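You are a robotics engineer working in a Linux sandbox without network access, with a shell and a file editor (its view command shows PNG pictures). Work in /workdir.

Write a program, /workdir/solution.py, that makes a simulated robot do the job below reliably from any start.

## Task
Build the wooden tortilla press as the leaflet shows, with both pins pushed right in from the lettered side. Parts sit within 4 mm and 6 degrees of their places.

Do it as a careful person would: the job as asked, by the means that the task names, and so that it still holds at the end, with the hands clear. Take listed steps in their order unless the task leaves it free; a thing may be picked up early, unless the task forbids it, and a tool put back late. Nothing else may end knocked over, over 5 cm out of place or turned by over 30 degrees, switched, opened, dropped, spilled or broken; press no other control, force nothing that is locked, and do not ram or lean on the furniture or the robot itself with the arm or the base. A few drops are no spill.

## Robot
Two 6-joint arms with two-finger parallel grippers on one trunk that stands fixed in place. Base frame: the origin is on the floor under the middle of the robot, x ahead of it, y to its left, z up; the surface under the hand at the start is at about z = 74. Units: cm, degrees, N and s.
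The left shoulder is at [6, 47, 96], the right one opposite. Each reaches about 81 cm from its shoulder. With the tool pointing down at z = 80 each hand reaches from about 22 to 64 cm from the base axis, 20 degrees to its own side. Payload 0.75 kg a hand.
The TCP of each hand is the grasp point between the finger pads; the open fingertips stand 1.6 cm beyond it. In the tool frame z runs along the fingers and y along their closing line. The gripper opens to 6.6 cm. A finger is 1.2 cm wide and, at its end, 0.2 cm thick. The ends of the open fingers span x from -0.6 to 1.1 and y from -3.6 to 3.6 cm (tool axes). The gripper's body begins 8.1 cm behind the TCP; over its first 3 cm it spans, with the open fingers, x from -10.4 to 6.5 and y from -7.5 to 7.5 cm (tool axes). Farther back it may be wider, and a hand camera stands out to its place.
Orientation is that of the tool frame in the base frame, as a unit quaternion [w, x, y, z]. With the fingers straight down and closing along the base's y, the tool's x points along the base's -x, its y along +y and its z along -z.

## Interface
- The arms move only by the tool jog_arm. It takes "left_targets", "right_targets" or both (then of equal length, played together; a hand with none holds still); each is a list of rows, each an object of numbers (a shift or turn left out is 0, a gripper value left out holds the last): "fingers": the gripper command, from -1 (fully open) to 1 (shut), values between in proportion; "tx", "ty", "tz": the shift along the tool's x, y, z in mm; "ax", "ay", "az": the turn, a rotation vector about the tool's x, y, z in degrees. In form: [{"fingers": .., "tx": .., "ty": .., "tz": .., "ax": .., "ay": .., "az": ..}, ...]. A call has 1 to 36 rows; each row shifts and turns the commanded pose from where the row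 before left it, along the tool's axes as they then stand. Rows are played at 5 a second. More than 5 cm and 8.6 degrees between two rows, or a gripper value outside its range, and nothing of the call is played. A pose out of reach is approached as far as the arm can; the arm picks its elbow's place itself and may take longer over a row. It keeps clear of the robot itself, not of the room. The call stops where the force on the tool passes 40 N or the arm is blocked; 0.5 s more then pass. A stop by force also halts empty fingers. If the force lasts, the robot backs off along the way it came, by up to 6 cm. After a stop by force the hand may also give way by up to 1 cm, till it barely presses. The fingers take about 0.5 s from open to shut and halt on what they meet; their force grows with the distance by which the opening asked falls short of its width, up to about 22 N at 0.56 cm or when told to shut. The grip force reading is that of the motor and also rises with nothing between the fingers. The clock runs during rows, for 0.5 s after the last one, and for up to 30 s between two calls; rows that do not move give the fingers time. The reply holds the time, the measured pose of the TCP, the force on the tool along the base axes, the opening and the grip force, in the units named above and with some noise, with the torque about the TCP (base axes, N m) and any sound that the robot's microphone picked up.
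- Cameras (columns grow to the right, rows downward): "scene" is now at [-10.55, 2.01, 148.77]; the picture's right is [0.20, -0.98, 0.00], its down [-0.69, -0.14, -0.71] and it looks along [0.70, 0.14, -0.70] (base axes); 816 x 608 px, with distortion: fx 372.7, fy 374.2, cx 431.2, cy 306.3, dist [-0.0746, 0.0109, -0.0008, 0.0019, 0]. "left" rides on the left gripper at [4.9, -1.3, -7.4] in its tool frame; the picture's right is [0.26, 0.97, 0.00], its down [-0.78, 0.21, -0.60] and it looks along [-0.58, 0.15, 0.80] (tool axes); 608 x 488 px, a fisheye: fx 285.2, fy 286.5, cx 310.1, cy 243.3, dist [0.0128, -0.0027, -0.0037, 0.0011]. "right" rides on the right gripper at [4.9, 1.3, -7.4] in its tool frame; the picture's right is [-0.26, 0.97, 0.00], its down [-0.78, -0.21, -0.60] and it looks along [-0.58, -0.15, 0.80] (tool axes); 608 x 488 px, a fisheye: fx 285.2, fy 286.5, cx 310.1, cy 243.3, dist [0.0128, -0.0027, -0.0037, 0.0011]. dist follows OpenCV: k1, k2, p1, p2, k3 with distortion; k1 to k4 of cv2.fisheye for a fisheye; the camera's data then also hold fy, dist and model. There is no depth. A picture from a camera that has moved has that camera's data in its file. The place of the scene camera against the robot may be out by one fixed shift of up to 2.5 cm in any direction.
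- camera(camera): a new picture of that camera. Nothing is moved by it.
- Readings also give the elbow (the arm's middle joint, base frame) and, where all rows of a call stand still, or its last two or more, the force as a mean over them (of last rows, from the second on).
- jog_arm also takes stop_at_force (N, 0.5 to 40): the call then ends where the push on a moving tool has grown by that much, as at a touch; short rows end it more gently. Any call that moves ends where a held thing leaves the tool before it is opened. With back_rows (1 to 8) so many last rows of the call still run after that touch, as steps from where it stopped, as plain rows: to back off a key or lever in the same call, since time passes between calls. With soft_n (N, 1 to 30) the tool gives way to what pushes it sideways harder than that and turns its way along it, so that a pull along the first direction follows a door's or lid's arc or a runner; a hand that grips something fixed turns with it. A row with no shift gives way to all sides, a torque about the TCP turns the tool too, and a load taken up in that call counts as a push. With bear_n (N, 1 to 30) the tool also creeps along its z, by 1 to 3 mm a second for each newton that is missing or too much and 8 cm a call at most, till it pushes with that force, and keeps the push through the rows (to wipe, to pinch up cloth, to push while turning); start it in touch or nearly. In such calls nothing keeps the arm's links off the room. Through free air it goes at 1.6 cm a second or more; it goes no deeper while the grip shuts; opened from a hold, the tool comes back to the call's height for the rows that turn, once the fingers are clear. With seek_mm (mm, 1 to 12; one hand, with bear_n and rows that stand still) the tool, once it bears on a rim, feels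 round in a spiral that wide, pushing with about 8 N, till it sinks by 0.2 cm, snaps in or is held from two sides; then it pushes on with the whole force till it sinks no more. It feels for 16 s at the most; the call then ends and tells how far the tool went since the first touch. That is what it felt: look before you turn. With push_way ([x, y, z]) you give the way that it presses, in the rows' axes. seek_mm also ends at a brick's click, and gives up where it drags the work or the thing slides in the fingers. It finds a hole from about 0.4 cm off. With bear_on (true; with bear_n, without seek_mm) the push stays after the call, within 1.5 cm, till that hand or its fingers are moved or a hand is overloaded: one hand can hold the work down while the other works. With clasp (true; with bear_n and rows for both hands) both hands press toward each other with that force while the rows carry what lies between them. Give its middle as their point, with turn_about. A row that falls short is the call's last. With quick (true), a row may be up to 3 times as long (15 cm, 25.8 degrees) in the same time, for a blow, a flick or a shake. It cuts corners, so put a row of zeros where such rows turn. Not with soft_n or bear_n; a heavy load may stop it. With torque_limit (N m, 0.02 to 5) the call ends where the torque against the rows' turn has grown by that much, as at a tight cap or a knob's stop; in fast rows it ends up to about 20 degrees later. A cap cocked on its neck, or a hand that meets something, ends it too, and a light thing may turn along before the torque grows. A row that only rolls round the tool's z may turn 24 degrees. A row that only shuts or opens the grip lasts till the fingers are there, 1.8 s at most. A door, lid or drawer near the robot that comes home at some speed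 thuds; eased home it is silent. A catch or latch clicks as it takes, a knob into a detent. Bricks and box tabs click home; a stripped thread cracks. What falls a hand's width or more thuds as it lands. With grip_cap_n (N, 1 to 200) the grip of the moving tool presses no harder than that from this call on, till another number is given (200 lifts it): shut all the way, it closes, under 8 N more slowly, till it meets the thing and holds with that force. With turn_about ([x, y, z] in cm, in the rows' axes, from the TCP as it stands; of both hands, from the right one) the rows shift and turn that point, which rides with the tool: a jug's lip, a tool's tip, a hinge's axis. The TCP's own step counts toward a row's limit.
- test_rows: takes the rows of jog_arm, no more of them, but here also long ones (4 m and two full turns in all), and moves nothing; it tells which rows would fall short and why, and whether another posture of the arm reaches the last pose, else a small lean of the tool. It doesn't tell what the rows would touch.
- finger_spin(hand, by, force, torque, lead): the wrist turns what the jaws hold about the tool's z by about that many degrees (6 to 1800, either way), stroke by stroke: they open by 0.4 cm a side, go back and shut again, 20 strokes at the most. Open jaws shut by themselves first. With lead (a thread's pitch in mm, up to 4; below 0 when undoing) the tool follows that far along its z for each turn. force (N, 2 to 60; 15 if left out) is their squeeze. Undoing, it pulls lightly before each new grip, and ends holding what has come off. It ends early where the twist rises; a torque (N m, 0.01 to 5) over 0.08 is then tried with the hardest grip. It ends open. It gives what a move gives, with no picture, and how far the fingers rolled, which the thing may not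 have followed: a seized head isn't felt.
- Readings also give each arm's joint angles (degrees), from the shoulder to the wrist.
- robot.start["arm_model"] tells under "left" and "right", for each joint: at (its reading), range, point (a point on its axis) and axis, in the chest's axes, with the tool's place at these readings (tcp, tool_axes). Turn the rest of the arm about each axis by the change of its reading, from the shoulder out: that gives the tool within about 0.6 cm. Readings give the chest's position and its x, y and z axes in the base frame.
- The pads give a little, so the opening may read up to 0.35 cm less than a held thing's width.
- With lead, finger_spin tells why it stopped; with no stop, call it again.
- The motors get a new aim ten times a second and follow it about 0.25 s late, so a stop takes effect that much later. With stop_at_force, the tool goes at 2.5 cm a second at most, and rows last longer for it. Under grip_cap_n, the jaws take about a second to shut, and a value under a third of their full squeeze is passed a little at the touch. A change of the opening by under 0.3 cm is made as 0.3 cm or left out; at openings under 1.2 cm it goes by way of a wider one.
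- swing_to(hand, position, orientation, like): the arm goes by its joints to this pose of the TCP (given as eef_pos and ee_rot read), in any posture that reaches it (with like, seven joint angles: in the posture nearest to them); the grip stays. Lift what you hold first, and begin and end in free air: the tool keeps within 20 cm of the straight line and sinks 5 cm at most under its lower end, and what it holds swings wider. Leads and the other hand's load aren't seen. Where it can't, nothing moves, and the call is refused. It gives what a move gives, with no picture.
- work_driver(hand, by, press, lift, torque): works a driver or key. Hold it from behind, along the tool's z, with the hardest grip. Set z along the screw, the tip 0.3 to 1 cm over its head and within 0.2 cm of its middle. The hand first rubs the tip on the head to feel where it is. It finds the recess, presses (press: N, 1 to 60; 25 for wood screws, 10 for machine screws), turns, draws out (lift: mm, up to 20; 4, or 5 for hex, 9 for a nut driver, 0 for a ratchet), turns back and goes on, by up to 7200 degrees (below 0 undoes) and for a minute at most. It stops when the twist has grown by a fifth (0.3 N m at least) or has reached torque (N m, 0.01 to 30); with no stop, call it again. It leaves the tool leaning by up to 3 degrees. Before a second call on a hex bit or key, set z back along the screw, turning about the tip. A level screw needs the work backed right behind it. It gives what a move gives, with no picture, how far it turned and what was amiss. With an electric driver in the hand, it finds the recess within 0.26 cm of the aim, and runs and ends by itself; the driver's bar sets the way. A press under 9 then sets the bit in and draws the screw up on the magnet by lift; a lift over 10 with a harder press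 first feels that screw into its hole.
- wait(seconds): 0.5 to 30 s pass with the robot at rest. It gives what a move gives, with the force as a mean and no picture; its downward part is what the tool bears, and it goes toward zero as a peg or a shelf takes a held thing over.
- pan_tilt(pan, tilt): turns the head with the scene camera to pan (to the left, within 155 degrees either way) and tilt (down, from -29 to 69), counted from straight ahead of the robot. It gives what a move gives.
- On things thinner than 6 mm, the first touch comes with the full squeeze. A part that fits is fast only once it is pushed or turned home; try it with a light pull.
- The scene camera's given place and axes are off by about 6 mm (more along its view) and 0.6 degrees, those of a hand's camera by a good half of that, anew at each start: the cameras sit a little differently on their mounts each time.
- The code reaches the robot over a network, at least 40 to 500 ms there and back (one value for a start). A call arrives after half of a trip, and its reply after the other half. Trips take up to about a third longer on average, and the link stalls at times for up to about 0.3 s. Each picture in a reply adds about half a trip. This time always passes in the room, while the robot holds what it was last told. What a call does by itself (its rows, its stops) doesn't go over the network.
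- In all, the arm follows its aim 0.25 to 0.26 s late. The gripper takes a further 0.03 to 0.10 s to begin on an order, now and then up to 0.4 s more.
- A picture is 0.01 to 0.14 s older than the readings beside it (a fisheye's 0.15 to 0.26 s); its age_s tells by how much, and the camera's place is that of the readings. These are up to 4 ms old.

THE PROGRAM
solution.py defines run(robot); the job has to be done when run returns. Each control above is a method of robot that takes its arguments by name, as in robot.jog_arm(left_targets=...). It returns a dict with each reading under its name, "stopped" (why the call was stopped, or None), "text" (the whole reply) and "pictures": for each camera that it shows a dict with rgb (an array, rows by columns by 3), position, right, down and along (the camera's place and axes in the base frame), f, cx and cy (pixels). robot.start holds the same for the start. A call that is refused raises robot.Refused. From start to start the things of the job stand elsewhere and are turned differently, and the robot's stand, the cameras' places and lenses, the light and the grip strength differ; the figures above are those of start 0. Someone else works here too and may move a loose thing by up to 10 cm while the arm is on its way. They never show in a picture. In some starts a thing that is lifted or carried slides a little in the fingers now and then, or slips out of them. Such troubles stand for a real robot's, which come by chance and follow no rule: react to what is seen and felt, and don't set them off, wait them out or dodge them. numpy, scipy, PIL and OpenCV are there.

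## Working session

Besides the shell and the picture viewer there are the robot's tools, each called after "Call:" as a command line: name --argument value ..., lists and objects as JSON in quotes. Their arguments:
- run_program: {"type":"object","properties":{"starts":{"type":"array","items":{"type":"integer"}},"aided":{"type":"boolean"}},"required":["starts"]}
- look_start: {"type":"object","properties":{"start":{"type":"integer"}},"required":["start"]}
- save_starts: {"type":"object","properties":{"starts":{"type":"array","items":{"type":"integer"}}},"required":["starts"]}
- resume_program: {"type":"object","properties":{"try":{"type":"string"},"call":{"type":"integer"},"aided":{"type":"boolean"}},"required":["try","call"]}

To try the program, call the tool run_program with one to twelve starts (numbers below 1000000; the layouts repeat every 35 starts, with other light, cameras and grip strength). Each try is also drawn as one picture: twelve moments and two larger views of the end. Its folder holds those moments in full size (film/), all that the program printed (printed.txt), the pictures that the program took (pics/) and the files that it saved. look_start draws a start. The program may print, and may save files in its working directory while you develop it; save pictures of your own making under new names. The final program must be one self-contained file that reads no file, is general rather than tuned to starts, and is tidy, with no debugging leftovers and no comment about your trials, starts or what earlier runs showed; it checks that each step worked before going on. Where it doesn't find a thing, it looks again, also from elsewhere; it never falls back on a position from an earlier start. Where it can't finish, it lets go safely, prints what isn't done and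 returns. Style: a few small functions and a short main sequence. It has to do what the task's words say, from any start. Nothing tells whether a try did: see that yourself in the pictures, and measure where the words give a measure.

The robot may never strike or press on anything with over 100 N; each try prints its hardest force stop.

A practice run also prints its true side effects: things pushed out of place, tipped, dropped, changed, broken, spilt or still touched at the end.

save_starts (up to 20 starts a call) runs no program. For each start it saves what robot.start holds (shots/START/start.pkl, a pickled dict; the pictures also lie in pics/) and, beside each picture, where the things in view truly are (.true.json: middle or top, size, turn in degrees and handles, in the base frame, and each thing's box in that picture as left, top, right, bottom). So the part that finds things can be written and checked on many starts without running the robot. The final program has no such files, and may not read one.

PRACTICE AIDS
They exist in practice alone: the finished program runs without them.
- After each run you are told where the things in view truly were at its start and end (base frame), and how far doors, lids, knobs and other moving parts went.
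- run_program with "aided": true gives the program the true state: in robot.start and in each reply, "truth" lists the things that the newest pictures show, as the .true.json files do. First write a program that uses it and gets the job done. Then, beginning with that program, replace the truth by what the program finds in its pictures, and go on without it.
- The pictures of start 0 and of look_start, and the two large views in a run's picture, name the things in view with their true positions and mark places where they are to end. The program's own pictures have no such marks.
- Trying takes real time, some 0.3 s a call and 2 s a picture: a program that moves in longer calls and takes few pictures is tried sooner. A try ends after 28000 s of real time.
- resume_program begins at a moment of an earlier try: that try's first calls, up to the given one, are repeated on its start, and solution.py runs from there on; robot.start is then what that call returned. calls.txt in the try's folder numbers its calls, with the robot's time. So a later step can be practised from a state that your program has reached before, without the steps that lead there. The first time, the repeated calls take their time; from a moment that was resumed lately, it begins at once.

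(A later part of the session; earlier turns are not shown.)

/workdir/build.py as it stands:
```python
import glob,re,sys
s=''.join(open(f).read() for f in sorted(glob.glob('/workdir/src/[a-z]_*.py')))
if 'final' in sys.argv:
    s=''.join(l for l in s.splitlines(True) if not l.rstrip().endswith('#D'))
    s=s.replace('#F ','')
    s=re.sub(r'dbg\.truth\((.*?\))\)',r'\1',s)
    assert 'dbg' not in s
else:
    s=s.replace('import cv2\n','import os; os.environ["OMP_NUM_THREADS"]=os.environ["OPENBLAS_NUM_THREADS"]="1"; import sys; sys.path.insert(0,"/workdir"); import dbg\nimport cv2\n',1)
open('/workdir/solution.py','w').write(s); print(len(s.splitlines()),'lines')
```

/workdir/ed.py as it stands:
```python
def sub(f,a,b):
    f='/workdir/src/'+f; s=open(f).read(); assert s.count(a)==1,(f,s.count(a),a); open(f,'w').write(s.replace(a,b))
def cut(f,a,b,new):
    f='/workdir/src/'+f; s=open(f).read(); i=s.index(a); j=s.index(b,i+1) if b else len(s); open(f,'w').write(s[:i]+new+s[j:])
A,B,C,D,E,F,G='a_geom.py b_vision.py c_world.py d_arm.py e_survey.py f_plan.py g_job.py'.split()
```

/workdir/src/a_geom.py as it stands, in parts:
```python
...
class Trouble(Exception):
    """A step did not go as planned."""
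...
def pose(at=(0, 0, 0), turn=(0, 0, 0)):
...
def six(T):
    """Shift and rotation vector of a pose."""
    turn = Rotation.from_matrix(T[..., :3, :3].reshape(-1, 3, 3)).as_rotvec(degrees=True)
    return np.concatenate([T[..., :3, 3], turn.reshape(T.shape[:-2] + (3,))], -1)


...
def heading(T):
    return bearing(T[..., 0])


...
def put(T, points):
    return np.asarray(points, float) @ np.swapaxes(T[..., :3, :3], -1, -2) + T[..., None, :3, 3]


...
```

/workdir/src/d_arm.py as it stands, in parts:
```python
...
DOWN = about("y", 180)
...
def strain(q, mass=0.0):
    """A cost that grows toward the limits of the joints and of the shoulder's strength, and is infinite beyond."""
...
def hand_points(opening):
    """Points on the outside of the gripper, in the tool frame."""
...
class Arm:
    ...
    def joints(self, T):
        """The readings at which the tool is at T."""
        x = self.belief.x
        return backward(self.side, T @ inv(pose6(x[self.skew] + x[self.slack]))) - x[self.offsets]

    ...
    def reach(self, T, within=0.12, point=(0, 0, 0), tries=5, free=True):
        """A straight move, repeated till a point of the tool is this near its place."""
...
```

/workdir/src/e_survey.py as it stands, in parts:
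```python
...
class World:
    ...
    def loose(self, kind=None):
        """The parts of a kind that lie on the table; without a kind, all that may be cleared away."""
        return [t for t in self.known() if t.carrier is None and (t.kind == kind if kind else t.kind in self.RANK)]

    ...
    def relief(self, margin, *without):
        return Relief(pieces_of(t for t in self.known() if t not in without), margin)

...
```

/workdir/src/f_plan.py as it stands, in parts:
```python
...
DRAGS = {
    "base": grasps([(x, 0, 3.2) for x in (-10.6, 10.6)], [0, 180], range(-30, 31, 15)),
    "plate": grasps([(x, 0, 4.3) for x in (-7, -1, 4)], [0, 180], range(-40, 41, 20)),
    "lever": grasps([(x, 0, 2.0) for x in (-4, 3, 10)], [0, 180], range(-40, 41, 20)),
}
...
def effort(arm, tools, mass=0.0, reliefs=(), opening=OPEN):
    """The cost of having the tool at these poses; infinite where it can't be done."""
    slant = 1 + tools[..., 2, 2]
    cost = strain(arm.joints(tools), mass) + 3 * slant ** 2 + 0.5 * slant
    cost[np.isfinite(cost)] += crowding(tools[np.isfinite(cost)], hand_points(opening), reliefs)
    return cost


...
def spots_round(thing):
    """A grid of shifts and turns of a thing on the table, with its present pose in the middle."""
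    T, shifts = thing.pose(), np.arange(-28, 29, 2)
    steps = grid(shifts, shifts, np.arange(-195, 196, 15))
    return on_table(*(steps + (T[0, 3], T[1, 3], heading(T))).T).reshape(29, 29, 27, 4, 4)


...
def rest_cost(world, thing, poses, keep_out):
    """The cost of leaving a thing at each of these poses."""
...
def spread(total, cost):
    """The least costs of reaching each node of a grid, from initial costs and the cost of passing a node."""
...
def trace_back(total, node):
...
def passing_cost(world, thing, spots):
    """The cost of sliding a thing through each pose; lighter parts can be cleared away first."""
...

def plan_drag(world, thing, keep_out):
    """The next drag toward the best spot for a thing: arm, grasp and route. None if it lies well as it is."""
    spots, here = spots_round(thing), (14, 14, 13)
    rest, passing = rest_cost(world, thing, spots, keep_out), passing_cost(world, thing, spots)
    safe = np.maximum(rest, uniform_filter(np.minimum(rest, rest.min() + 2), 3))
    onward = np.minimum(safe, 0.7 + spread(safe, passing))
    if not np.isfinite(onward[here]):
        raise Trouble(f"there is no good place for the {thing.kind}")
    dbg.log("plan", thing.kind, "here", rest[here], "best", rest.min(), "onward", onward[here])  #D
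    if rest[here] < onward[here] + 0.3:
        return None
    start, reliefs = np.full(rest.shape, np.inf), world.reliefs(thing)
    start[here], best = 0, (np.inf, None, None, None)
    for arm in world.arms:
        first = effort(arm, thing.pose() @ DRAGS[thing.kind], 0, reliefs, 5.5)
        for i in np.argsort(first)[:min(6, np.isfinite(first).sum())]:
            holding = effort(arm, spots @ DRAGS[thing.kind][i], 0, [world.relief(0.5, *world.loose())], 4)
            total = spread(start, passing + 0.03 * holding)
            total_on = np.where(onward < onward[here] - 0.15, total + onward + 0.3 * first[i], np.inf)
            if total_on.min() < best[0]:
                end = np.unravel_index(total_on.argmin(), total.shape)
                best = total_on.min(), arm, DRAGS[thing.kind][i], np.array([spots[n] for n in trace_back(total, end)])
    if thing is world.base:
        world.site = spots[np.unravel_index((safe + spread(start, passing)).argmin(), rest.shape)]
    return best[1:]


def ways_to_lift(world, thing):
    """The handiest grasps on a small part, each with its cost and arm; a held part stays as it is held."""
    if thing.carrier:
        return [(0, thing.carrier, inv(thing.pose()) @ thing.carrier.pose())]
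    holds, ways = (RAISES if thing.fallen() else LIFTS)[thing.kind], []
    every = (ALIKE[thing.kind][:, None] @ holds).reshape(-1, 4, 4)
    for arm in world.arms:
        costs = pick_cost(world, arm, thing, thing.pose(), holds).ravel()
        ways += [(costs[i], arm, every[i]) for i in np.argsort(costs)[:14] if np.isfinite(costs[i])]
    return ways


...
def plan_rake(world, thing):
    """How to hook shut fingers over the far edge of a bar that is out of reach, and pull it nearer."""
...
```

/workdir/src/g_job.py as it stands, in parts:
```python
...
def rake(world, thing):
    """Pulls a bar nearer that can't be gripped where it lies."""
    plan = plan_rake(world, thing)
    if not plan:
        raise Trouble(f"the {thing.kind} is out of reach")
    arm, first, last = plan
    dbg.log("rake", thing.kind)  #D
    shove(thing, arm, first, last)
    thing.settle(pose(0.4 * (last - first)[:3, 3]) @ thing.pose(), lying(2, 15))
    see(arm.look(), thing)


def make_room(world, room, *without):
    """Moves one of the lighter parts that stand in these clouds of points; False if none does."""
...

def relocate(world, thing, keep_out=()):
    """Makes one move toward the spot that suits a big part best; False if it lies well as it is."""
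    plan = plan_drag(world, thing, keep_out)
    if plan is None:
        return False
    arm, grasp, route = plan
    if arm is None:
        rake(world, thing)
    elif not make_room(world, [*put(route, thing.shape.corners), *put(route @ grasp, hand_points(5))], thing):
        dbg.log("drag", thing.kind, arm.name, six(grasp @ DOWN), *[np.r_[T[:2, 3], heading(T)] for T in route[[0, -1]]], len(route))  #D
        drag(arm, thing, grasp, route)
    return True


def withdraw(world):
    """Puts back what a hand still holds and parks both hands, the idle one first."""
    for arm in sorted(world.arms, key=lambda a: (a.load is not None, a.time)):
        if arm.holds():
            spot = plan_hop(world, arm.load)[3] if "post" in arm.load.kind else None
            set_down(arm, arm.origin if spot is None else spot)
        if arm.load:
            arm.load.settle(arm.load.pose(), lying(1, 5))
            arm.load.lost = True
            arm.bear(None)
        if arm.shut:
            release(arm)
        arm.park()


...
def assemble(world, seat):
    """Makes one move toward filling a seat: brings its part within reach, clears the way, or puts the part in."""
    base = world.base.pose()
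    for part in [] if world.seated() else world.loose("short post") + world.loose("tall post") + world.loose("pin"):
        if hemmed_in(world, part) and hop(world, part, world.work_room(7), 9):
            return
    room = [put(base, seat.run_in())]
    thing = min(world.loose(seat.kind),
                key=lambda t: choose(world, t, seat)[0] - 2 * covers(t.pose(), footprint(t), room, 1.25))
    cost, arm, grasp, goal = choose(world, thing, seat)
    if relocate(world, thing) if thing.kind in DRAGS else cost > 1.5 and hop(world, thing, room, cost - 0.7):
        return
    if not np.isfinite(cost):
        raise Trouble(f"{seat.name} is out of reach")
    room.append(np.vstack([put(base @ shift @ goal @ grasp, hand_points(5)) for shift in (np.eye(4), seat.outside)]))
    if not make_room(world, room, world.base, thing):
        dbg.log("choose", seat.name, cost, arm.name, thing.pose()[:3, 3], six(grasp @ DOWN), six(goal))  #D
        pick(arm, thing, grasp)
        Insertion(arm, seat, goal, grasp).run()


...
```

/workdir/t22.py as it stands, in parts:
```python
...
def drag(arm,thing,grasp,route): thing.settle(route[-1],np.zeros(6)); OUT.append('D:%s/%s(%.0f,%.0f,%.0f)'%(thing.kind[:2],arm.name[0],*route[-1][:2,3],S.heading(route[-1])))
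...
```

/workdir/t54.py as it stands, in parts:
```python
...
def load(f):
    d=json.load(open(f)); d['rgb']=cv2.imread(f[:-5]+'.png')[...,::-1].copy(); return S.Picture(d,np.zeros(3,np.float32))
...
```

```bash
cd /workdir && cat src/b_vision.py src/c_world.py; cat t22.py; sed -n 92,112p src/f_plan.py
```

```text
# ---------------------------------------------------------------- pictures

def sample(image, pixels):
    count = pixels.size // 2
    rows = np.resize(pixels.astype(np.float32), (count // 512 + 1, 512, 2))
    values = cv2.remap(image, rows, None, cv2.INTER_LINEAR, borderMode=cv2.BORDER_REPLICATE)
    return values.reshape(-1, *image.shape[2:])[:count].reshape(pixels.shape[:-1] + image.shape[2:])


def step_up(x):
    return 0.5 + 0.5 * np.tanh(x)


class Picture:
    """A picture with its lens, and maps of the tones that the things have against the table's colour."""

    def __init__(self, data, table_colour=None):
        self.data, self.size = data, np.array(data["rgb"].shape[1::-1])
        self.pose = pose(data["position"])
        self.pose[:3, :3] = Rotation.from_matrix(np.c_[data["right"], data["down"], data["along"]]).as_matrix()
        rgb = cv2.GaussianBlur(data["rgb"].astype(np.float32), (0, 0), 0.6)
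        self.colours = rgb @ np.float32([[1 / 3, 2, 0], [1 / 3, -2, 2], [1 / 3, 0, -2]])
        logs = np.log(cv2.GaussianBlur(rgb, (0, 0), 0.6) + 4) @ np.float32([[1, 0, 0], [-1, 1, 1], [0, -1, 0]])
        self.table_colour = self.find_table_colour(logs) if table_colour is None else table_colour
        red, yellow, bright = np.moveaxis(logs - self.table_colour, -1, 0)
        wood, dark = step_up((red + yellow - 0.24) / 0.08), step_up((red - yellow - 0.06) / 0.06)
        grey = (1 - wood) * step_up((red + yellow + 0.3) / 0.04) * step_up((bright + 0.9) / 0.1)
        paper, black = step_up((-red - yellow - 0.08) / 0.03), step_up((-bright - 1.1) / 0.2)
        self.cream = bright - 3 * red
        self.tones = {"dark": wood * np.maximum(dark, black), "light": wood * (1 - dark),
                      "grey": grey * (0.7 + 0.3 * paper), "black": (1 - wood) * black}

    def find_table_colour(self, logs):
        points = put(inv(self.pose), grid(np.arange(36, 64), np.arange(-35, 45), [TABLE]))
        values = sample(logs, self.pixels(points[self.shows(points)]))
        return np.median(values[values[:, 2] > np.percentile(values[:, 2], 65)], 0)

    def pixels(self, points):
        """Where points (camera frame) lie in the picture."""
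        k, (x, y, z) = self.data["dist"], np.moveaxis(points, -1, 0)
        if self.data["model"] == "fisheye":
            r = np.hypot(x, y) + 1e-9
            angle = np.arctan2(r, z)
            scale = angle * np.polyval([*k[3::-1], 1], angle ** 2) / r
            u, v = x * scale, y * scale
        else:
            x, y = x / z, y / z
            r2 = x * x + y * y
            scale = np.polyval([k[4], k[1], k[0], 1], r2) + 2 * (k[2] * y + k[3] * x)
            u, v = x * scale + k[3] * r2, y * scale + k[2] * r2
        return np.stack([u * self.data["f"] + self.data["cx"], v * self.data["fy"] + self.data["cy"]], -1)

    def shows(self, points, others=()):
        """Which points are in the picture and not behind the other (shape, pose) pairs."""
        pixels = self.pixels(points)
        ok = ((pixels > 4) & (pixels < self.size - 5)).all(-1) & (points[..., 2] > 0.5 * norm(points, axis=-1))
        for shape, T in others:
            ok[ok] = ~shape.hides(inv(T)[:3, 3], put(inv(T), points[ok]), -0.1)
        return ok

    def outline(self, shape, T, others):
        """The visible edge points of a shape at T: pixels, normals, and pixels moved per cm and degree."""
        points, along, _, contour = shape.seen(inv(T)[:3, 3])
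        ok = self.shows(put(T, points), others)
        if shape.tone == "black":
            ok &= contour & (points[:, 2] > FINGER[1][0] + 0.05)
        points, along = points[ok], along[ok]
        pixels = self.pixels(put(T, points))
        rates = np.stack([self.pixels(put(T, points + 1e-3 * e)) - pixels for e in np.eye(3)], -1) / 1e-3
        normals = unit(np.einsum("nij,nj->ni", rates, along))[:, ::-1] * (1, -1)
        shift = np.einsum("ni,nij->nj", normals, rates)
        return pixels, normals, np.c_[shift, np.radians(np.cross(points, shift))]

    def edges_near(self, pixels, normals, reach):
        """Offsets and strengths of the colour steps along each normal."""
        steps = np.arange(-reach - 1, reach + 1.01, 0.5)
        line, side = pixels[:, None] + steps[:, None] * normals[:, None], normals[:, None, ::-1] * (1.2, -1.2)
        colours = sum(sample(self.colours, line + s * side) for s in (-1, 0, 1)) / 3
        slope = norm(colours[:, 2:] - colours[:, :-2], axis=2)
        a, b, c = slope[:, :-2], slope[:, 1:-1], slope[:, 2:]
        strength = np.clip(b / (0.15 * colours[:, 2:-2, 0] + 4) - 0.15, 0, 1) ** 1.5
        return steps[2:-2] + 0.25 * np.clip((a - c) / (a - 2 * b + c - 1e-6), -1, 1), strength * (b > a) * (b >= c)

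    def blank(self, shape, T):
        """Takes a thing that is known off the map of its tone."""
        for piece in shape.pieces:
            corners = cv2.convexHull(np.int32(self.pixels(put(T, piece)).round()))
            cv2.fillConvexPoly(self.tones[shape.tone], corners, 0)

    def contrast(self, shape, poses, others=(), band=4.0):
        """For poses near the first one: how well the shape's tone ends at its contour (1 at best)."""
        eye = inv(poses[0])[:3, 3]
        points, _, out, contour = shape.seen(eye)
        out = out * band / self.data["f"] * norm(points - eye, axis=1)[:, None]
        ok = contour & self.shows(put(poses[0], points), others)
        ok[ok] = ~shape.hides(eye, (eye + 3 * (points + out - eye))[ok])
        ok = np.flatnonzero(ok)[::ok.sum() // 70 + 1]
        if len(ok) < 6:
            return np.zeros(len(poses))
        inner, outer = (sample(self.tones[shape.tone], self.pixels(put(poses, (points + s * out)[ok])))
                        for s in (-1, 1))
        return (inner - outer).mean(1)


def snap(picture, shape, T, prior, others, error, spreads):
    """Draws a shape's edges onto the picture's. Gives the score, the error of T and its covariance."""
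    weight = inv(prior)
    for spread in spreads:
        pixels, normals, rates = picture.outline(shape, T @ pose6(error), others)
        if len(pixels) < 15:
            return 0.0, error, prior
        offsets, strengths = picture.edges_near(pixels, normals, int(2.5 * spread + 1))
        step = np.zeros(6)
        for _ in range(5):
            misses = offsets - (rates @ step)[:, None]
            shares = strengths * np.exp(-0.5 * (misses / spread) ** 2)
            shares /= shares.sum(1, keepdims=True) + 0.05
            information = rates.T @ (rates * shares.sum(1)[:, None]) / (2 * spread ** 2) + weight
            pull = rates.T @ (shares * misses).sum(1) / (2 * spread ** 2) - weight @ (error + step)
            step += np.linalg.solve(information, pull)
        error = six(pose6(error) @ pose6(step))
    return shares.sum(1).mean() - 0.002 * error @ weight @ error, error, inv(information)


def fit(picture, shape, T, prior, others=(), wide=True):
    """The best match of a shape that is expected at T (camera frame) with this covariance."""
    rates = picture.outline(shape, T, others)[2]
    doubt = np.sqrt(np.einsum("ni,ij,nj->", rates, prior, rates) / max(len(rates), 1))
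    seeds = np.zeros((1, 6))
    if wide and doubt > 3.5:
        random, root = np.random.default_rng(0), np.linalg.cholesky(prior).T
        for scale, band, keep in (1.2, 6, 40), (0.3, 4, 20), (0.1, 3, 4):
            draws = seeds[random.integers(len(seeds), size=1500)] + scale * random.normal(size=(1500, 6)) @ root
            scores = picture.contrast(shape, T @ pose6(np.vstack([np.zeros(6), draws])), others, band)[1:]
            seeds = draws[np.argsort(0.003 * ((draws @ inv(root)) ** 2).sum(1) - scores)[:keep]]
        spans, axes = np.linalg.eigh(prior[:3, :3])
        line = np.outer(np.linspace(-2, 2, 10), np.r_[axes[:, 2], 0, 0, 0]) * np.sqrt(spans[2])
        seeds = np.vstack([np.zeros(6), seeds, line[:10 * (spans[2] > 5 * spans[1])]])
    tries = [snap(picture, shape, T, prior, others, seed, spreads) for i, seed in enumerate(seeds)
             for spreads in ((2.5, 1.5, 1), (6, 4, 2.5, 1.5, 1))[:2 if i < 2 else 1]]
    return snap(picture, shape, T, prior, others, max(tries, key=lambda t: t[0])[1], (1, 0.8))


# ---------------------------------------------------------------- what is where

class Belief:
    """A Kalman filter over small errors, six numbers to a block."""

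    def __init__(self):
        self.x, self.P = np.zeros(0), np.zeros((0, 0))

    def block(self, sigma):
        self.x, self.P = np.pad(self.x, (0, 6)), np.pad(self.P, (0, 6))
        block = slice(len(self.x) - 6, len(self.x))
        self.loosen(block, sigma)
        return block

    def loosen(self, block, sigma):
        self.P[block, block] += np.diag(np.square(sigma))

    def fade(self, block, sigma, keep=0.0):
        """Forgets all but a share of what is known about a block."""
        self.x[block] *= keep
        self.P[block] *= keep
        self.P[:, block] *= keep
        self.loosen(block, np.multiply(sigma, np.sqrt(1 - keep ** 2)))

    def expect(self, pose_of):
        """A pose that depends on the state, its Jacobian and its covariance."""
        T = pose_of(self.x)
        J = six(inv(T) @ pose_of(self.x + 1e-3 * np.eye(len(self.x)))).T / 1e-3
        return T, J, J @ self.P @ J.T + np.diag(np.square([0.02] * 3 + [0.1] * 3))

    def learn(self, J, prior, error, covariance):
        gain = self.P @ J.T @ inv(prior)
        self.x += gain @ error
        self.P += gain @ (covariance - prior) @ gain.T


def lying(shift, turn):
    """The doubt about a thing that rests on a level surface."""
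    return np.array([shift, shift, 0.003, 0.02, 0.02, turn])


class Thing:
    """A thing that is on the table, on another thing or in a hand."""

    def __init__(self, belief, kind):
        self.belief, self.kind, self.shape = belief, kind, SHAPES[kind]
        self.block = belief.block(np.zeros(6))
        self.carrier = self.anchor = self.pivot = None
        self.lost = True

    def settle(self, T, sigma, carrier=None, pivot=None):
        """Takes the thing to be at T; its doubt is about the pivot, in the carrier's axes."""
        self.carrier, self.anchor = carrier, T if carrier is None else inv(carrier.pose()) @ T
        self.pivot = pose(self.anchor[:3, 3] if pivot is None else pivot)
        self.belief.fade(self.block, sigma)
        self.lost = False

    def loosen(self, sigma):
        self.belief.loosen(self.block, sigma)

    def jog(self):
        """Allows for a touch, which may shift a part within the play of its seat."""
        self.belief.fade(self.block, PLAY[self.kind], 0.8)

    def pose(self, x=None):
        x = self.belief.x if x is None else x
        T = self.pivot @ pose6(x[..., self.block]) @ inv(self.pivot) @ self.anchor
        return T if self.carrier is None else self.carrier.pose(x) @ T

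    def fallen(self):
        return "post" in self.kind and self.pose()[2, 2] < 0.7

    def pieces(self):
        """The room that the thing takes up, as convex pieces."""
        steps = [box(0.5 * z - 0.5, 20, -21, 21, 0, z).reshape(-1, 3) for z in np.arange(1.5, 28, 1.5)]
        T = self.pose()
        return [put(T, piece) for piece in (steps if self.kind == "leaflet" else self.shape.pieces)]


class View:
    """A picture in which things can be measured; eye_of gives the camera's pose for a state."""

    def __init__(self, world, picture, eye_of, screens=()):
        self.world, self.picture, self.eye_of, self.screens = world, picture, eye_of, list(screens)
        dbg.view(self)  #D

    def eye(self):
        return self.eye_of(self.world.belief.x)

    def others(self, *without):
        to_eye = inv(self.eye())
        return self.screens + [(t.shape, to_eye @ t.pose()) for t in self.world.known() if t not in without]

    def edges_seen(self, thing):
        """For each edge point of a thing that faces the camera, whether it shows."""
        T = inv(self.eye()) @ thing.pose()
        return self.picture.shows(put(T, thing.shape.seen(inv(T)[:3, 3])[0]), self.others(thing))

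    def measure(self, thing, *doubts, enough=0.7, wide=True, moved=None):
        """Fits a thing, with each doubt about it or about the moved thing till it fits well; learns from a good fit."""
        belief, before, fits = self.world.belief, self.world.belief.P, []
        for doubt in doubts or [np.zeros(6)]:
            belief.P = before.copy()
            (moved or thing).loosen(doubt)
            T, J, prior = belief.expect(lambda x: inv(self.eye_of(x)) @ thing.pose(x))
            score, error, covariance = fit(self.picture, thing.shape, T, prior, self.others(thing), wide)
            dbg.fitted(self, thing, T, error, covariance, score, enough)  #D
            fits.append((score - 0.03 * len(fits), belief.P, J, prior, error, covariance))
            if score > 0.8:
                break
        score, loosened, *result = max(fits, key=lambda f: f[0])
        belief.P = loosened if score > enough else before
        if score > enough:
            belief.learn(*result)
        return bool(score > enough)


class Relief:
    """A height map of convex pieces on the table, widened by a margin."""
    CELL, CORNER, CELLS = 0.25, np.array([0, -90]), (440, 720)
    PLATFORM = box(0, 19, -89, 89, 0, 83).reshape(-1, 3)

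    def __init__(self, pieces, margin):
        self.map = np.full(self.CELLS, TABLE, np.float32)
        for piece in sorted([self.PLATFORM, *pieces], key=lambda p: p[:, 2].max()):
            hull = cv2.convexHull(np.int32((piece[:, :2] - self.CORNER) / self.CELL)[:, ::-1].copy())
            cv2.fillConvexPoly(self.map, hull, piece[:, 2].max() + margin / 2)
        size = 2 * round(margin / self.CELL) + 1
        self.map = cv2.dilate(self.map, cv2.getStructuringElement(cv2.MORPH_ELLIPSE, (size, size)))

    def height(self, points):
        cells = np.clip(np.int32((points[..., :2] - self.CORNER) / self.CELL), 0, np.subtract(self.CELLS, 1))
        return self.map[cells[..., 0], cells[..., 1]]

    def gap(self, poses, points):
        """How far the lowest of the points stays above the map, for each pose."""
        points = put(poses, points)
        return (points[..., 2] - self.height(points)).min(-1)
# offline planner test: vision always succeeds, things follow the plan
import solution as S, dbg, lib0, numpy as np, os, time, sys, t16
from multiprocessing import Pool
dbg.S=S; OUT=[]; CS=[]
class F(t16.Fake):
    def camera(s,camera): return dict(truth=s.tr,pictures=s.start['pictures'])
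    def pan_tilt(s,**k): pass
def drag(arm,thing,grasp,route): thing.settle(route[-1],np.zeros(6)); OUT.append('D:%s/%s(%.0f,%.0f,%.0f)'%(thing.kind[:2],arm.name[0],*route[-1][:2,3],S.heading(route[-1])))
def pick(arm,thing,grasp): arm.load=thing; arm.g=grasp
def set_down(arm,spot): OUT.append('H:%s/%s'%(arm.load.kind[0],arm.name[0])); arm.load.settle(spot,np.zeros(6)); arm.load=None
def shove(thing,arm,a,b,rise=0):
    T=thing.pose(); p=(np.linalg.inv(T)@a@S.pose((.4,0,1.58)))[:3,3]; d=T[:3,:3].T@(b-a)[:3,3]; dy=np.sign(d[1])*max(abs(d[1])-1,0); c=7.5**2
    k=dy/(c+p[0]**2); thing.settle(S.pose(-0.4*(b-a)[:3,3])@T@S.pose((0,k*c,0),(0,0,np.degrees(k*p[0]))),np.zeros(6)); OUT.append('R:'+thing.kind); return np.zeros(3)
def run(ins):
    arm,seat=ins.arm,ins.seat; th=arm.load; w=arm.world; c=S.choose(w,th,seat)[0]; q=arm.q
    T=ins.target(seat.gates[0]+1.6); arm.q=arm.joints(T@arm.g); th.settle(T,np.zeros(6),arm); note=''
    if seat.meets:
        ins.call_watcher(); note+='' if ins.watched else ' NOWATCH'
    arm.q=q; th.settle(w.base.pose()@ins.goal,np.zeros(6),w.base); seat.part=th; arm.load=None
    for off in ([seat.out*0.5,seat.out*5.7][:1+(seat.kind=="pin")] if seat.kind not in S.DRAGS else [(0,.3,0),(0,-.3,0)]):
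        th.settle(w.base.pose()@S.pose(off)@ins.goal,np.zeros(6),w.base)
        if not S.plan_poke(w,seat): note+=" NOPOKE"
    th.settle(w.base.pose()@ins.goal,np.zeros(6),w.base)
    CS.append('%.1f%s%s'%(c,arm.name[0],note))
def gb(w): w.site=w.base.pose(); w.lettered=1
S.drag,S.pick,S.set_down,S.shove,S.Insertion.run,S.get_bearings=drag,pick,set_down,shove,run,gb
S.survey=S.withdraw=lambda w:0; S.inspect=lambda w:setattr(w,"inspected",True); S.see=lambda *a:0
S.go_and_see=lambda arm,*a:S.vantage(arm,*a) is not None
import pickle
LAY=pickle.load(open('/workdir/tmp/layouts.pkl','rb'))
def layout(n):
    if n<35: return LAY[n]
    rng=np.random.default_rng(n); known=[l for l in LAY.values() if l['table'][1,0]==110]
    org=lambda l:np.array([l['table'][0,0],l['table'][:,1].mean(),0])
    o=np.array([rng.uniform(21,33),rng.uniform(-4,22),0]); K=["base","leaflet","pin rest","plate","lever",*["tall post","short post","pin"]*2]
    while True:
        poses=[None]*11; pieces=[]
        for i in (1,2,0,3,4,5,6,8,9):
            for _ in range(200):
                l=known[rng.integers(len(known))]; T=l['poses'][i]; c=T[:3,3]*(1,1,0)
                M=S.pose(c-org(l)+o+np.r_[rng.normal(size=2)*(2 if i!=1 else 1),0])@S.about('z',rng.normal()*(3 if i==1 else 8 if i==2 else 25))@S.pose(-c)
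                th=S.Thing(S.Belief(),K[i]); th.settle(M@T,np.zeros(6)); p=S.put(M@T,S.footprint(th))
                if p[:,0].min()>o[0]+1.5 and abs(p[:,1]-o[1]).max()<58 and not S.covers(M@T,S.footprint(th),pieces,2.5): break
            else: break
            poses[i]=M@T; pieces+=th.pieces()
            if i==2: poses[7],poses[10]=M@l['poses'][7],M@l['poses'][10]; pieces+=[S.put(poses[k],q) for k in (7,10) for q in S.SHAPES['pin'].pieces]
        else: return dict(poses=poses,table=np.array([[o[0],o[1]-61],[110,o[1]+61]]).round().astype(int))
def make(n):
    os.chdir('/workdir'); f=F(0); os.chdir('tmp'); open('log.txt','w'); dbg.SAVE=False; w=S.World(f); l=layout(n); w.table=l['table']
    for t,T in zip(w.things,l['poses']): t.settle(T,np.zeros(6))
    for a in w.arms: a.q=a.joints(S.pose((30,55*a.side,105))@S.DOWN)
    return w
def one(n):
    t=time.time(); w=make(n); OUT.clear(); CS.clear()
    if any(t.lost for t in w.things): return '%d missing %s'%(n,[t.kind for t in w.things if t.lost])
    try:
        for i in range(40):
            if not S.next_step(w): break
    except S.Trouble as e: OUT.append('TROUBLE '+str(e))
    return ' '.join(map(str,[n,'rest(%.0f,%.0f)'%tuple(w.things[2].pose()[:2,3]),'%.0fs'%(time.time()-t),*OUT,'|',*CS]))
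if __name__=='__main__':
    with Pool(2) as p:
        for o in p.imap(one,list(map(int,sys.argv[1:]))): print(o,flush=True)
        shift = self.offset(self.part.shape.middle)
        off = norm(shift[:2]) - 0.05 if self.kind in DRAGS else shift @ self.out + 0.08 * (self.kind == "pin")
        return off > 0.2 and (self.pushes_left > 0 or self.fault() > 2)

    def run_in(self):
        """The room that the part needs on its way in, in the base's frame."""
        corners = put(self.at, SHAPES[self.kind].corners)
        return np.vstack([corners, put(self.outside, corners)])


def make_seats():
    """The leaflet's steps; the pins come from the lettered side, which is the base's -y."""
    posts = [(f"{kind} {n}", kind, -end, pose((9.8 * end, y, 1.2)), (end, 0, 0), [3.8], [])
             for kind, end in (("short post", -1), ("tall post", 1)) for n, y in ((1, 3.15), (2, -3.15))]
    pins = [(f"pin {n}", "pin", -1, pose((x, -4.25, z), (0, 0, 90)), (0, -1, 0), [9.3, 7], meets)
            for n, x, z, meets in ((1, -9.8, 6.5, [1, 4, 0]), (2, 9.8, 9.3, [3, 6, 2]))]
    plate = "plate", "plate", 1, pose((0, 0, 2.8)), (0, 0, 1), [8.5, 5.7, 3.5], [0, 1, 2, 3]
    lever = "lever", "lever", -1, pose((-1.55, 0, 8.0)), (0, 0, 1), [3.3], [2, 3]
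    seats = []
    for step in *posts, plate, pins[0], lever, pins[1]:
        seats.append(Seat(*step, seats))
```

```bash
cd /workdir && python3 build.py && time python3 t22.py 28; cat t61.py; cat t57.py; python3 - <<'E'
import pickle,numpy as np
L=pickle.load(open('/workdir/tmp/layouts.pkl','rb'))
K=["base","leaflet","pin rest","plate","lever",*["tall post","short post","pin"]*2]
l=L[28]; print(l['table'])
for k,T in zip(K,l['poses']): print(k,T[:3,3].round(1),np.degrees(np.arctan2(T[1,0],T[0,0])).round())
E
```

```text
1781 lines
28 rest(37,-6) 47s H:s/l D:ba/l(44,19,-117) D:le/r(54,8,-118) R:lever R:lever R:lever R:lever R:lever R:lever R:lever R:lever R:lever R:lever R:lever R:lever R:lever R:lever R:lever R:lever R:lever R:lever R:lever R:lever R:lever R:lever R:lever R:lever R:lever R:lever R:lever R:lever R:lever R:lever | 0.0l 0.0l 0.6r 1.6l 0.0l 0.1l
import t22,solution as S,numpy as np
np.set_printoptions(precision=1,suppress=True,linewidth=220)
w=t22.make(28)
try:
    for i in range(40):
        if not S.next_step(w): break
except S.Trouble as e: print(e)
print(t22.OUT)
lev=w.things[4]; seat=w.seats[6]
for arm in w.arms: print(arm.name,seat.place_cost(arm,w.site).min(0))
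spots=S.spots_round(lev); r=S.rest_cost(w,lev,spots,[]); print(r.min(), (r<8).sum()); 
for i in np.argsort(r.ravel())[:8]: T=spots.reshape(-1,4,4)[i]; print(r.ravel()[i],T[:2,3],S.heading(T))
print([(t.kind,t.pose()[:2,3]) for t in w.known() if t.carrier is None])
print(open('/workdir/tmp/log.txt').read()[-300:])
import t22, solution as S, numpy as np, sys, pickle, glob
np.set_printoptions(precision=1,suppress=True,linewidth=220)
n=int(sys.argv[1]); w=t22.make(n%35)
if len(sys.argv)>2:
    st=pickle.load(open('/workdir/tmp/ck/%d_%s.pkl'%(n,sys.argv[2]),'rb')); obj=w.things+w.arms
    for o,d in zip(obj,st['things']+st['arms']): o.__dict__.update(d)
    for t,c in zip(w.things,st['carriers']): t.carrier=None if c is None else obj[c]
    for s,p in zip(w.seats,st['parts']): s.part=None if p is None else obj[p]
    w.belief.x,w.belief.P=st['x'],st['P']; w.__dict__.update(st['world'])
if __name__=='__main__':
  print([(t.kind,np.round(t.pose()[:2,3]),round(float(S.heading(t.pose())))) for t in w.things if t.kind in('base','pin rest','pin','leaflet')],w.table)
  xs=np.arange(32,60,2.); ys=np.arange(-10,25,2.); print(xs)
  yaws=np.arange(-150,-29,15)
  P=S.on_table(*S.grid(xs,ys,yaws).T); c=S.rest_cost(w,w.base,P,[]).reshape(len(xs),len(ys),-1); 
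  for j,y in enumerate(ys): print('%3d'%y,' '.join('%4.1f/%-4d'%(c[i,j].min(),yaws[c[i,j].argmin()]) if np.isfinite(c[i,j].min()) else '   -     ' for i in range(len(xs))))
[[ 26 -42]
 [110  81]]
base [52.3 17.  74. ] -87.0
leaflet [72.2 13.7 74. ] -4.0
pin rest [36.9 -5.6 74. ] 76.0
plate [46.7 55.  74. ] 169.0
lever [ 61.9 -20.5  74. ] -88.0
tall post [ 44.5 -19.4  74. ] 129.0
short post [31.8 52.6 73.9] -128.0
pin [33.8 -1.2 76.2] -14.0
tall post [54.7 -1.3 74. ] -24.0
short post [43.2 34.5 73.9] -48.0
pin [32.2 -7.4 76.2] -14.0
real	0m47.806s
user	0m43.142s
sys	0m4.655s
```

```bash
cd /workdir && time python3 t57.py 28; ls runs | grep -E "start(28|63)$"; cat t58.py
```

```text
[('base', array([52., 17.]), -87), ('leaflet', array([72., 14.]), -4), ('pin rest', array([37., -6.]), 76), ('pin', array([34., -1.]), -14), ('pin', array([32., -7.]), -14)] [[ 26 -42]
 [110  81]]
[32. 34. 36. 38. 40. 42. 44. 46. 48. 50. 52. 54. 56. 58.]
-10    -         -         -         -         -         -         -         -         -         -         -         -         -         -     
 -8    -         -         -         -         -         -         -         -         -         -         -         -         -         -     
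 -6    -         -         -         -         -         -         -         -         -         -         -         -         -         -     
 -4    -         -         -         -         -         -         -         -         -         -         -         -         -         -     
 -2    -         -         -         -         -         -         -         -         -         -         -         -         -         -     
  0    -         -         -         -         -         -         -         -         -         -         -         -         -         -     
  2    -         -         -         -         -         -         -         -         -         -         -         -         -         -     
  4    -         -         -         -         -         -         -         -         -         -         -         -         -         -     
  6    -         -         -         -         -         -         -         -         -         -         -         -         -         -     
  8    -         -         -         -         -         -         -         -         -         -         -         -         -         -     
 10    -         -         -         -         -         -         -         -         -         -       9.6/-90     -         -         -     
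 12    -         -         -         -         -         -         -         -         -       8.4/-90   9.7/-105    -         -         -     
 14    -         -         -         -         -         -         -       9.4/-150  8.3/-90   8.2/-90   8.7/-105    -         -         -     
 16    -         -         -       8.4/-150  6.3/-135  8.0/-150  6.9/-105  7.2/-105  7.5/-105  7.6/-105  8.6/-105 10.2/-105    -         -     
 18    -         -         -       6.9/-90   6.9/-105  6.6/-105  6.7/-105  6.8/-105  7.1/-105  7.8/-105  8.7/-105    -         -         -     
 20    -         -         -       6.7/-90   6.8/-90   6.8/-105  6.9/-105  7.2/-105  7.7/-105  8.3/-105  9.8/-120 12.1/-120    -         -     
 22    -         -         -       7.1/-90   7.4/-90   7.1/-105  7.5/-105  7.9/-105  8.4/-120  9.4/-135 10.4/-105 11.9/-120    -         -     
 24    -         -         -       7.5/-90   8.0/-90   8.0/-105  8.3/-120  8.8/-120  9.6/-105  9.8/-105 10.4/-105 11.2/-120    -         -     
022_start63
from t57 import *
xs=np.arange(32,54,2.); ys=np.arange(-2,21,2.); fixed=w.fixed_reliefs()
for yaw in -135,-120,-105,-90,-75,-60:
    P=S.on_table(*S.grid(xs,ys).T,yaw); txt=np.full(len(P),'',object)
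    pts,hard=S.footprint(w.base),S.pieces_of(w.obstacles(w.base))
    txt+=np.where(S.covers(P,pts,hard,1),'X','')
    for i,seat in enumerate(w.seats):
        arm=w.arms[seat.side<0]; usable=(seat.cost<1.5)&(np.arange(seat.cost.shape[1])%21%2==0)
        c=seat.place_cost(arm,P[:,None],usable,fixed[:seat.kind=='pin']).min(1)
        txt+=np.where(np.isfinite(c),np.where(np.isfinite(S.crowding(P,seat.run_in(),fixed)),'','r'),'sStTP1L2'[i])
    print(yaw,' '.join('%-7d'%x for x in xs))
    for y,row in zip(ys,txt.reshape(len(xs),-1).T): print('%3d '%y,' '.join('%-7s'%(t or '.') for t in row))
real	0m1.365s
user	0m1.139s
sys	0m0.216s
```

```bash
cd /workdir && cp -r src src_023pre && python3 - <<'E'
from ed import *
cut(F,'def plan_drag(','def ways_to_lift(','''def cost_to_go(world, thing, spots, rest, passing):
    """For each spot, the least cost of staying or of being dragged on; the arms may take turns where both reach."""
    left, right = (np.min([strain(arm.joints(spots @ T)) for T in DRAGS[thing.kind]], 0) for arm in world.arms)
    for holding in left, right, left:
        rest = np.minimum(rest, 0.7 + 0.3 * holding + spread(rest + 0.1 * holding, passing + 0.03 * holding))
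    return rest


def plan_drag(world, thing, keep_out):
    """The next drag toward the best spot for a thing: arm, grasp and route. Empty if no drag is worth while."""
    spots, here = spots_round(thing), (14, 14, 13)
    rest, passing = rest_cost(world, thing, spots, keep_out), passing_cost(world, thing, spots)
    safe = np.maximum(rest, uniform_filter(np.minimum(rest, rest.min() + 2), 3))
    dbg.log("plan", thing.kind, "here", rest[here], "best", rest.min())  #D
    if rest[here] < safe.min() + 1:
        return ()
    onward, reliefs = cost_to_go(world, thing, spots, safe, passing), world.reliefs(thing)
    dbg.log("  onward", onward[here])  #D
    start, best = np.full(rest.shape, np.inf), (np.inf,)
    start[here] = 0
    for arm in world.arms if onward[here] + 0.3 < rest[here] else ():
        first = effort(arm, thing.pose() @ DRAGS[thing.kind], 0, reliefs, 5.5)
        for i in np.argsort(first)[:min(6, np.isfinite(first).sum())]:
            holding = effort(arm, spots @ DRAGS[thing.kind][i], 0, [world.relief(0.5, *world.loose())], 4)
            total = spread(start, passing + 0.03 * holding)
            total_on = np.where(onward < onward[here] - 0.15, total + onward + 0.3 * first[i], np.inf)
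            if total_on.min() < best[0]:
                end = np.unravel_index(total_on.argmin(), total.shape)
                best = total_on.min(), arm, DRAGS[thing.kind][i], np.array([spots[n] for n in trace_back(total, end)])
    if thing is world.base:
        world.site = spots[np.unravel_index((safe + spread(start, passing)).argmin(), rest.shape)]
    return best[1:]


''')
cut(G,'def relocate(','def withdraw(','''def relocate(world, thing, keep_out=()):
    """Makes one move toward the spot that suits a big part best; False if no drag helps."""
    plan = plan_drag(world, thing, keep_out)
    if not plan:
        return False
    arm, grasp, route = plan
    if not make_room(world, [*put(route, thing.shape.corners), *put(route @ grasp, hand_points(5))], thing):
        dbg.log("drag", thing.kind, arm.name, six(grasp @ DOWN), *[np.r_[T[:2, 3], heading(T)] for T in route[[0, -1]]], len(route))  #D
        drag(arm, thing, grasp, route)
    return True


''')
sub(G,'''    if not np.isfinite(cost):
        raise Trouble(f"{seat.name} is out of reach")
''','''    if not np.isfinite(cost):
        return rake(world, thing)
''')
sub(G,'''    """Pulls a bar nearer that can't be gripped where it lies."""
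    plan = plan_rake(world, thing)
''','''    """Pulls the plate or the lever nearer, if it can't be gripped where it lies."""
    plan = thing.kind in DRAGS and plan_rake(world, thing)
''')
E
grep -n "def cut" -A8 ed.py; python3 build.py && time python3 t22.py 28 0
```

```text
3:def cut(f,a,b,new):
4-    f='/workdir/src/'+f; s=open(f).read(); i=s.index(a); j=s.index(b,i+1) if b else len(s); open(f,'w').write(s[:i]+new+s[j:])
5-A,B,C,D,E,F,G='a_geom.py b_vision.py c_world.py d_arm.py e_survey.py f_plan.py g_job.py'.split()
1786 lines
28 rest(37,-6) 44s H:s/l D:ba/l(44,19,-117) D:le/r(54,8,-118) D:le/r(56,-4,167) D:le/l(64,24,107) D:le/l(60,48,137) | 0.0l 0.0l 0.6r 1.6l 0.0l 0.1l 0.0l 0.6r
0 rest(54,-5) 36s H:t/r D:ba/l(39,11,-141) D:le/r(63,-29,161) | 0.0l 0.0l 0.0r 0.1r 0.0l 1.3l 0.9r 2.3l
real	0m44.780s
user	1m7.360s
sys	0m10.690s
```

```bash
cd /workdir && (timeout 1700 python3 t22.py $(seq 0 34) > tmp/t22_all.txt 2>&1 &) ; sleep 575; cat tmp/t22_all.txt
```

```text
0 rest(54,-5) 42s H:t/r D:ba/l(39,11,-141) D:le/r(63,-29,161) | 0.0l 0.0l 0.0r 0.1r 0.0l 1.3l 0.9r 2.3l
1 rest(46,-32) 44s H:t/r H:s/l D:ba/r(40,3,-85) D:pl/l(55,32,-53) D:le/r(58,-30,113) | 0.0l 0.0l 0.0r 0.0r 0.5l 0.8r 0.3r 0.5r
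2 rest(39,-36) 29s H:s/l D:ba/l(41,3,-85) | 0.0l 0.0l 0.0r 0.0r 1.0l 0.8r 0.5r 0.5r
3 rest(55,-38) 47s H:s/l H:t/r H:t/r D:ba/r(40,3,-84) R:lever D:le/r(58,-14,-110) | 0.0l 0.0l 0.0r 0.0r 0.5l 0.7r 0.3r 0.5r
4 rest(34,-12) 32s D:ba/l(41,13,-106) H:t/l D:le/r(55,-18,-102) | 0.1l 0.4l 0.1r 0.0l 0.0l 1.6l 1.9r 1.0r
5 rest(50,-20) 26s D:ba/l(42,3,-88) R:lever D:le/r(61,-35,-128) | 0.0l 0.0l 0.0r 0.0r 1.2l 0.8r 0.2r 0.5r
6 rest(59,-30) 30s H:s/l D:ba/r(40,-3,-75) D:pl/l(49,33,58) D:le/r(39,-35,135) | 0.0l 0.0l 0.0r 0.0r 1.4l 1.1r 0.0r 0.5r
7 rest(49,-32) 43s D:ba/r(44,-8,-27) H:s/l D:ba/l(42,2,-87) D:pl/l(48,37,-80) D:le/r(61,-35,-107) | 0.0l 0.0l 0.0r 0.0r 1.0l 0.8r 0.2r 0.5r
8 rest(49,-20) 31s D:ba/l(53,-0,-176) H:s/l D:ba/r(41,6,-86) D:le/r(60,-29,-119) | 0.0l 0.0l 0.0r 0.0r 0.2l 0.9r 0.4r 0.5r
9 rest(35,-13) 9s R:lever | 0.0l 0.0l 0.6r 0.1r 0.8l 0.8l 2.6r 0.5r
10 rest(52,-33) 27s H:t/r D:ba/r(40,3,-89) H:s/l D:pl/l(49,35,-102) R:lever D:le/r(35,-34,90) | 0.0l 0.0l 0.0r 0.0r 0.5l 0.8r 0.1r 0.5r
11 rest(42,-22) 26s H:t/r D:ba/l(41,5,-94) D:pl/l(54,40,53) R:lever D:le/r(54,-33,90) | 0.0l 0.0l 0.0r 0.0r 0.4l 1.0r 0.3r 0.5r
12 rest(45,-17) 32s D:ba/l(42,8,-84) R:plate D:pl/l(55,41,-65) R:lever D:le/r(43,-34,-21) | 0.0l 0.9l 0.2r 0.0r 0.1l 1.3r 1.1r 0.5r
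13 rest(46,-38) 19s D:ba/r(41,-3,-69) D:le/r(60,-35,131) | 0.0l 0.0l 0.0r 0.0r 1.9l 1.0r 0.1r 0.5r
14 rest(48,-9) 32s D:ba/l(40,15,-106) H:t/r H:p/r D:le/l(57,35,-58) | 0.1l 0.7l 0.0l 0.1r 0.0l 0.8l 0.0l 1.0r
15 rest(51,-19) 58s H:t/r H:t/r D:le/r(41,-31,133) D:ba/l(40,4,-85) | 0.0l 0.0l 0.0r 0.0r 0.6l 0.8r 0.2r 0.5r
16 rest(47,-23) 40s D:ba/l(41,4,-82) H:t/r H:s/l R:lever D:le/r(47,-37,-1) | 0.0l 0.0l 0.0r 0.0r 0.8l 0.8r 0.3r 0.5r
17 rest(46,-38) 40s H:s/l D:ba/l(41,2,-92) D:pl/l(56,37,34) R:lever D:le/r(58,-33,121) | 0.0l 0.0l 0.0r 0.0r 0.9l 0.8r 0.1r 0.5r
18 rest(51,-20) 36s H:t/r D:ba/l(48,6,-145) D:ba/r(44,4,-85) D:pl/l(47,40,-151) D:le/r(63,-39,-140) | 0.0l 0.0l 0.1r 0.6r 1.0l 0.9r 0.7r 0.5r
19 rest(50,-25) 47s H:t/r H:t/r D:ba/r(42,2,-82) H:s/l R:lever R:lever D:le/r(38,-35,-58) | 0.0l 0.0l 0.0r 0.0r 0.7l 0.6r 0.2r 0.5r
20 rest(47,-17) 33s H:s/l D:ba/l(41,8,-78) H:t/r H:t/r | 0.0l 0.0l 0.4r 0.0r 0.1l 1.0r 2.5r 0.5r
21 rest(42,-24) 32s D:ba/l(40,4,-88) D:pl/l(46,38,-165) R:lever D:le/r(54,-34,77) | 0.0l 1.5l 0.0r 0.7r 0.4l 0.8r 0.3r 0.5r
22 rest(50,-26) 42s H:t/r D:ba/l(41,5,-93) D:pl/l(49,40,-157) D:le/r(37,-34,-63) | 0.0l 0.0l 0.0r 0.2r 0.4l 1.0r 0.3r 0.5r
23 rest(40,-24) 46s H:t/r H:s/l H:t/l D:ba/r(42,3,-89) D:pl/l(52,37,-69) | 0.0l 0.0l 0.0r 0.0r 0.8l 0.8r 0.5r 0.5r
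24 rest(51,-26) 27s D:ba/l(41,4,-79) H:s/l H:t/r R:lever R:lever D:le/r(47,-45,-36) | 0.0l 0.1l 0.1r 0.1r 0.3l 0.7r 0.4r 0.5r
25 rest(49,-31) 36s D:ba/l(42,-3,168) D:ba/r(42,1,-87) H:s/l H:t/r D:pl/l(56,36,43) R:lever | 0.0l 0.0l 0.0r 0.0r 1.1l 0.7r 1.2r 0.5r
26 rest(45,-34) 59s H:t/r H:t/r H:t/r D:pl/l(51,30,-99) D:ba/r(40,1,-91) D:le/r(59,-40,-95) | 0.0l 0.0l 0.0r 0.0r 0.9l 0.7r 0.1r 0.5r
27 rest(53,-13) 29s H:t/r D:ba/l(40,7,-85) | 0.0l 0.4l 0.1r 0.0r 0.1l 0.9r 0.9r 0.6r
28 rest(37,-6) 48s H:s/l D:ba/l(44,19,-117) D:le/r(54,8,-118) D:le/r(56,-4,167) D:le/l(64,24,107) D:le/l(60,48,137) | 0.0l 0.0l 0.6r 1.6l 0.0l 0.1l 0.0l 0.6r
29 rest(46,-33) 38s H:t/r H:s/l D:ba/r(41,3,-86) D:pl/l(46,37,-176) | 0.0l 0.0l 0.0r 0.0r 0.6l 0.8r 0.8r 0.5r
30 rest(50,-17) 34s H:t/r D:ba/l(39,6,-90) | 0.0l 0.0l 0.0r 0.0r 0.1l 1.1r 0.7r 0.5r
```

```bash
cd /workdir && sleep 60; tail -4 tmp/t22_all.txt; cat t53.py | head -40; timeout 400 python3 t53.py 3 2>&1 | tail -5
```

```text
30 rest(50,-17) 34s H:t/r D:ba/l(39,6,-90) | 0.0l 0.0l 0.0r 0.0r 0.1l 1.1r 0.7r 0.5r
31 rest(45,-21) 52s H:s/l D:ba/l(41,6,-76) H:s/l D:pl/l(54,36,-56) R:lever D:le/r(42,-35,-16) | 0.0l 0.0l 0.2r 0.0r 0.1l 0.8r 0.8r 0.5r
32 rest(36,-25) 57s H:t/r H:s/l D:ba/r(43,3,-79) D:pl/l(45,37,166) H:s/l D:le/r(58,-41,137) | 0.0l 0.0l 0.1r 0.1r 0.6l 0.7r 0.4r 0.5r
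33 rest(45,-18) 30s H:t/r D:ba/l(41,7,-97) | 0.0l 0.0l 0.0r 0.0r 1.0l 2.3r 0.7r 0.5r
# dry run of the whole job: perfect kinematics, vision agrees with the belief
import solution as S, dbg, lib0, numpy as np, os, sys, time, t16
dbg.S=S
class F(t16.Fake):
    Refused=KeyboardInterrupt; width={'left':6.6,'right':6.6}; want=0
    def reply(s):
        r=super().reply(); r.update({h+'_gripper_width':w for h,w in s.width.items()}); return r
    def jog_arm(s,**k):
        (n,rows),=k.items(); s.calls+=1; s.rows+=3
        for r in rows:
            if 'fingers' in r: s.width[n[:-8]]=max((1-r['fingers'])*3.3,s.want)
        return super().jog_arm(**k)
    def swing_to(s,hand,position,orientation,like): return s.reply()
    def camera(s,camera): s.pics+=1; return dict(truth=None,pictures=s.start['pictures'])
    def pan_tilt(s,**k): pass
n=int(sys.argv[1]); f=F(n); f.calls=f.pics=0; os.chdir('tmp'); open('log.txt','w'); dbg.SAVE=False; dbg.view=lambda v:0; dbg.flush=lambda:0; dbg.checkpoint=lambda w:0
S.Arm.lag=lambda s,q:np.zeros(6)
S.View.measure=lambda *a,**k:True; S.mistaken=lambda *a:False; S.lettering=lambda v:0.3
th=S.take_hold; rel=S.release
def take_hold(arm,thing,grasp): f.want=S.width_in(grasp,thing.kind); th(arm,thing,grasp)
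def release(arm): rel(arm); f.want=0
S.take_hold,S.release=take_hold,release
def survey(w):
    if w.table is None:
        w.look(0); dbg.seed(w,dict(truth=f.tr),S.lying); w.things[1].lost and w.things[1].settle(S.on_table(73,0,0),np.zeros(6)); w.table[0,0]=27
    f.pics+=1
S.survey=survey; t=time.time(); S.run(f); print('sim',f.rows/5,'calls',f.calls,'pics',f.pics,'real',time.time()-t)
pin 2 does not go home
pin 2 does not go home
pin 2 does not go home
Not done: pin 2
sim 1128.6 calls 468 pics 225 real 55.02053236961365
```

```bash
cd /workdir && tail -2 tmp/t22_all.txt; mkdir -p off && cp solution.py dbg.py lib0.py t16.py t22.py off/ && cd off && sed -i "s#os.chdir('tmp'); open('log.txt','w')#os.chdir('off'); open('log.txt','w')#" t22.py && (nohup nice -n 19 python3 t22.py $(seq 35 100) > ../tmp/t22_rand.txt 2>&1 &)
```

```text
33 rest(45,-18) 30s H:t/r D:ba/l(41,7,-97) | 0.0l 0.0l 0.0r 0.0r 1.0l 2.3r 0.7r 0.5r
34 rest(55,-11) 48s H:t/r H:t/r D:ba/l(38,6,-99) H:p/r R:lever | 0.0l 0.0l 0.0r 0.0r 0.2l 1.3r 1.5r 1.1r
```

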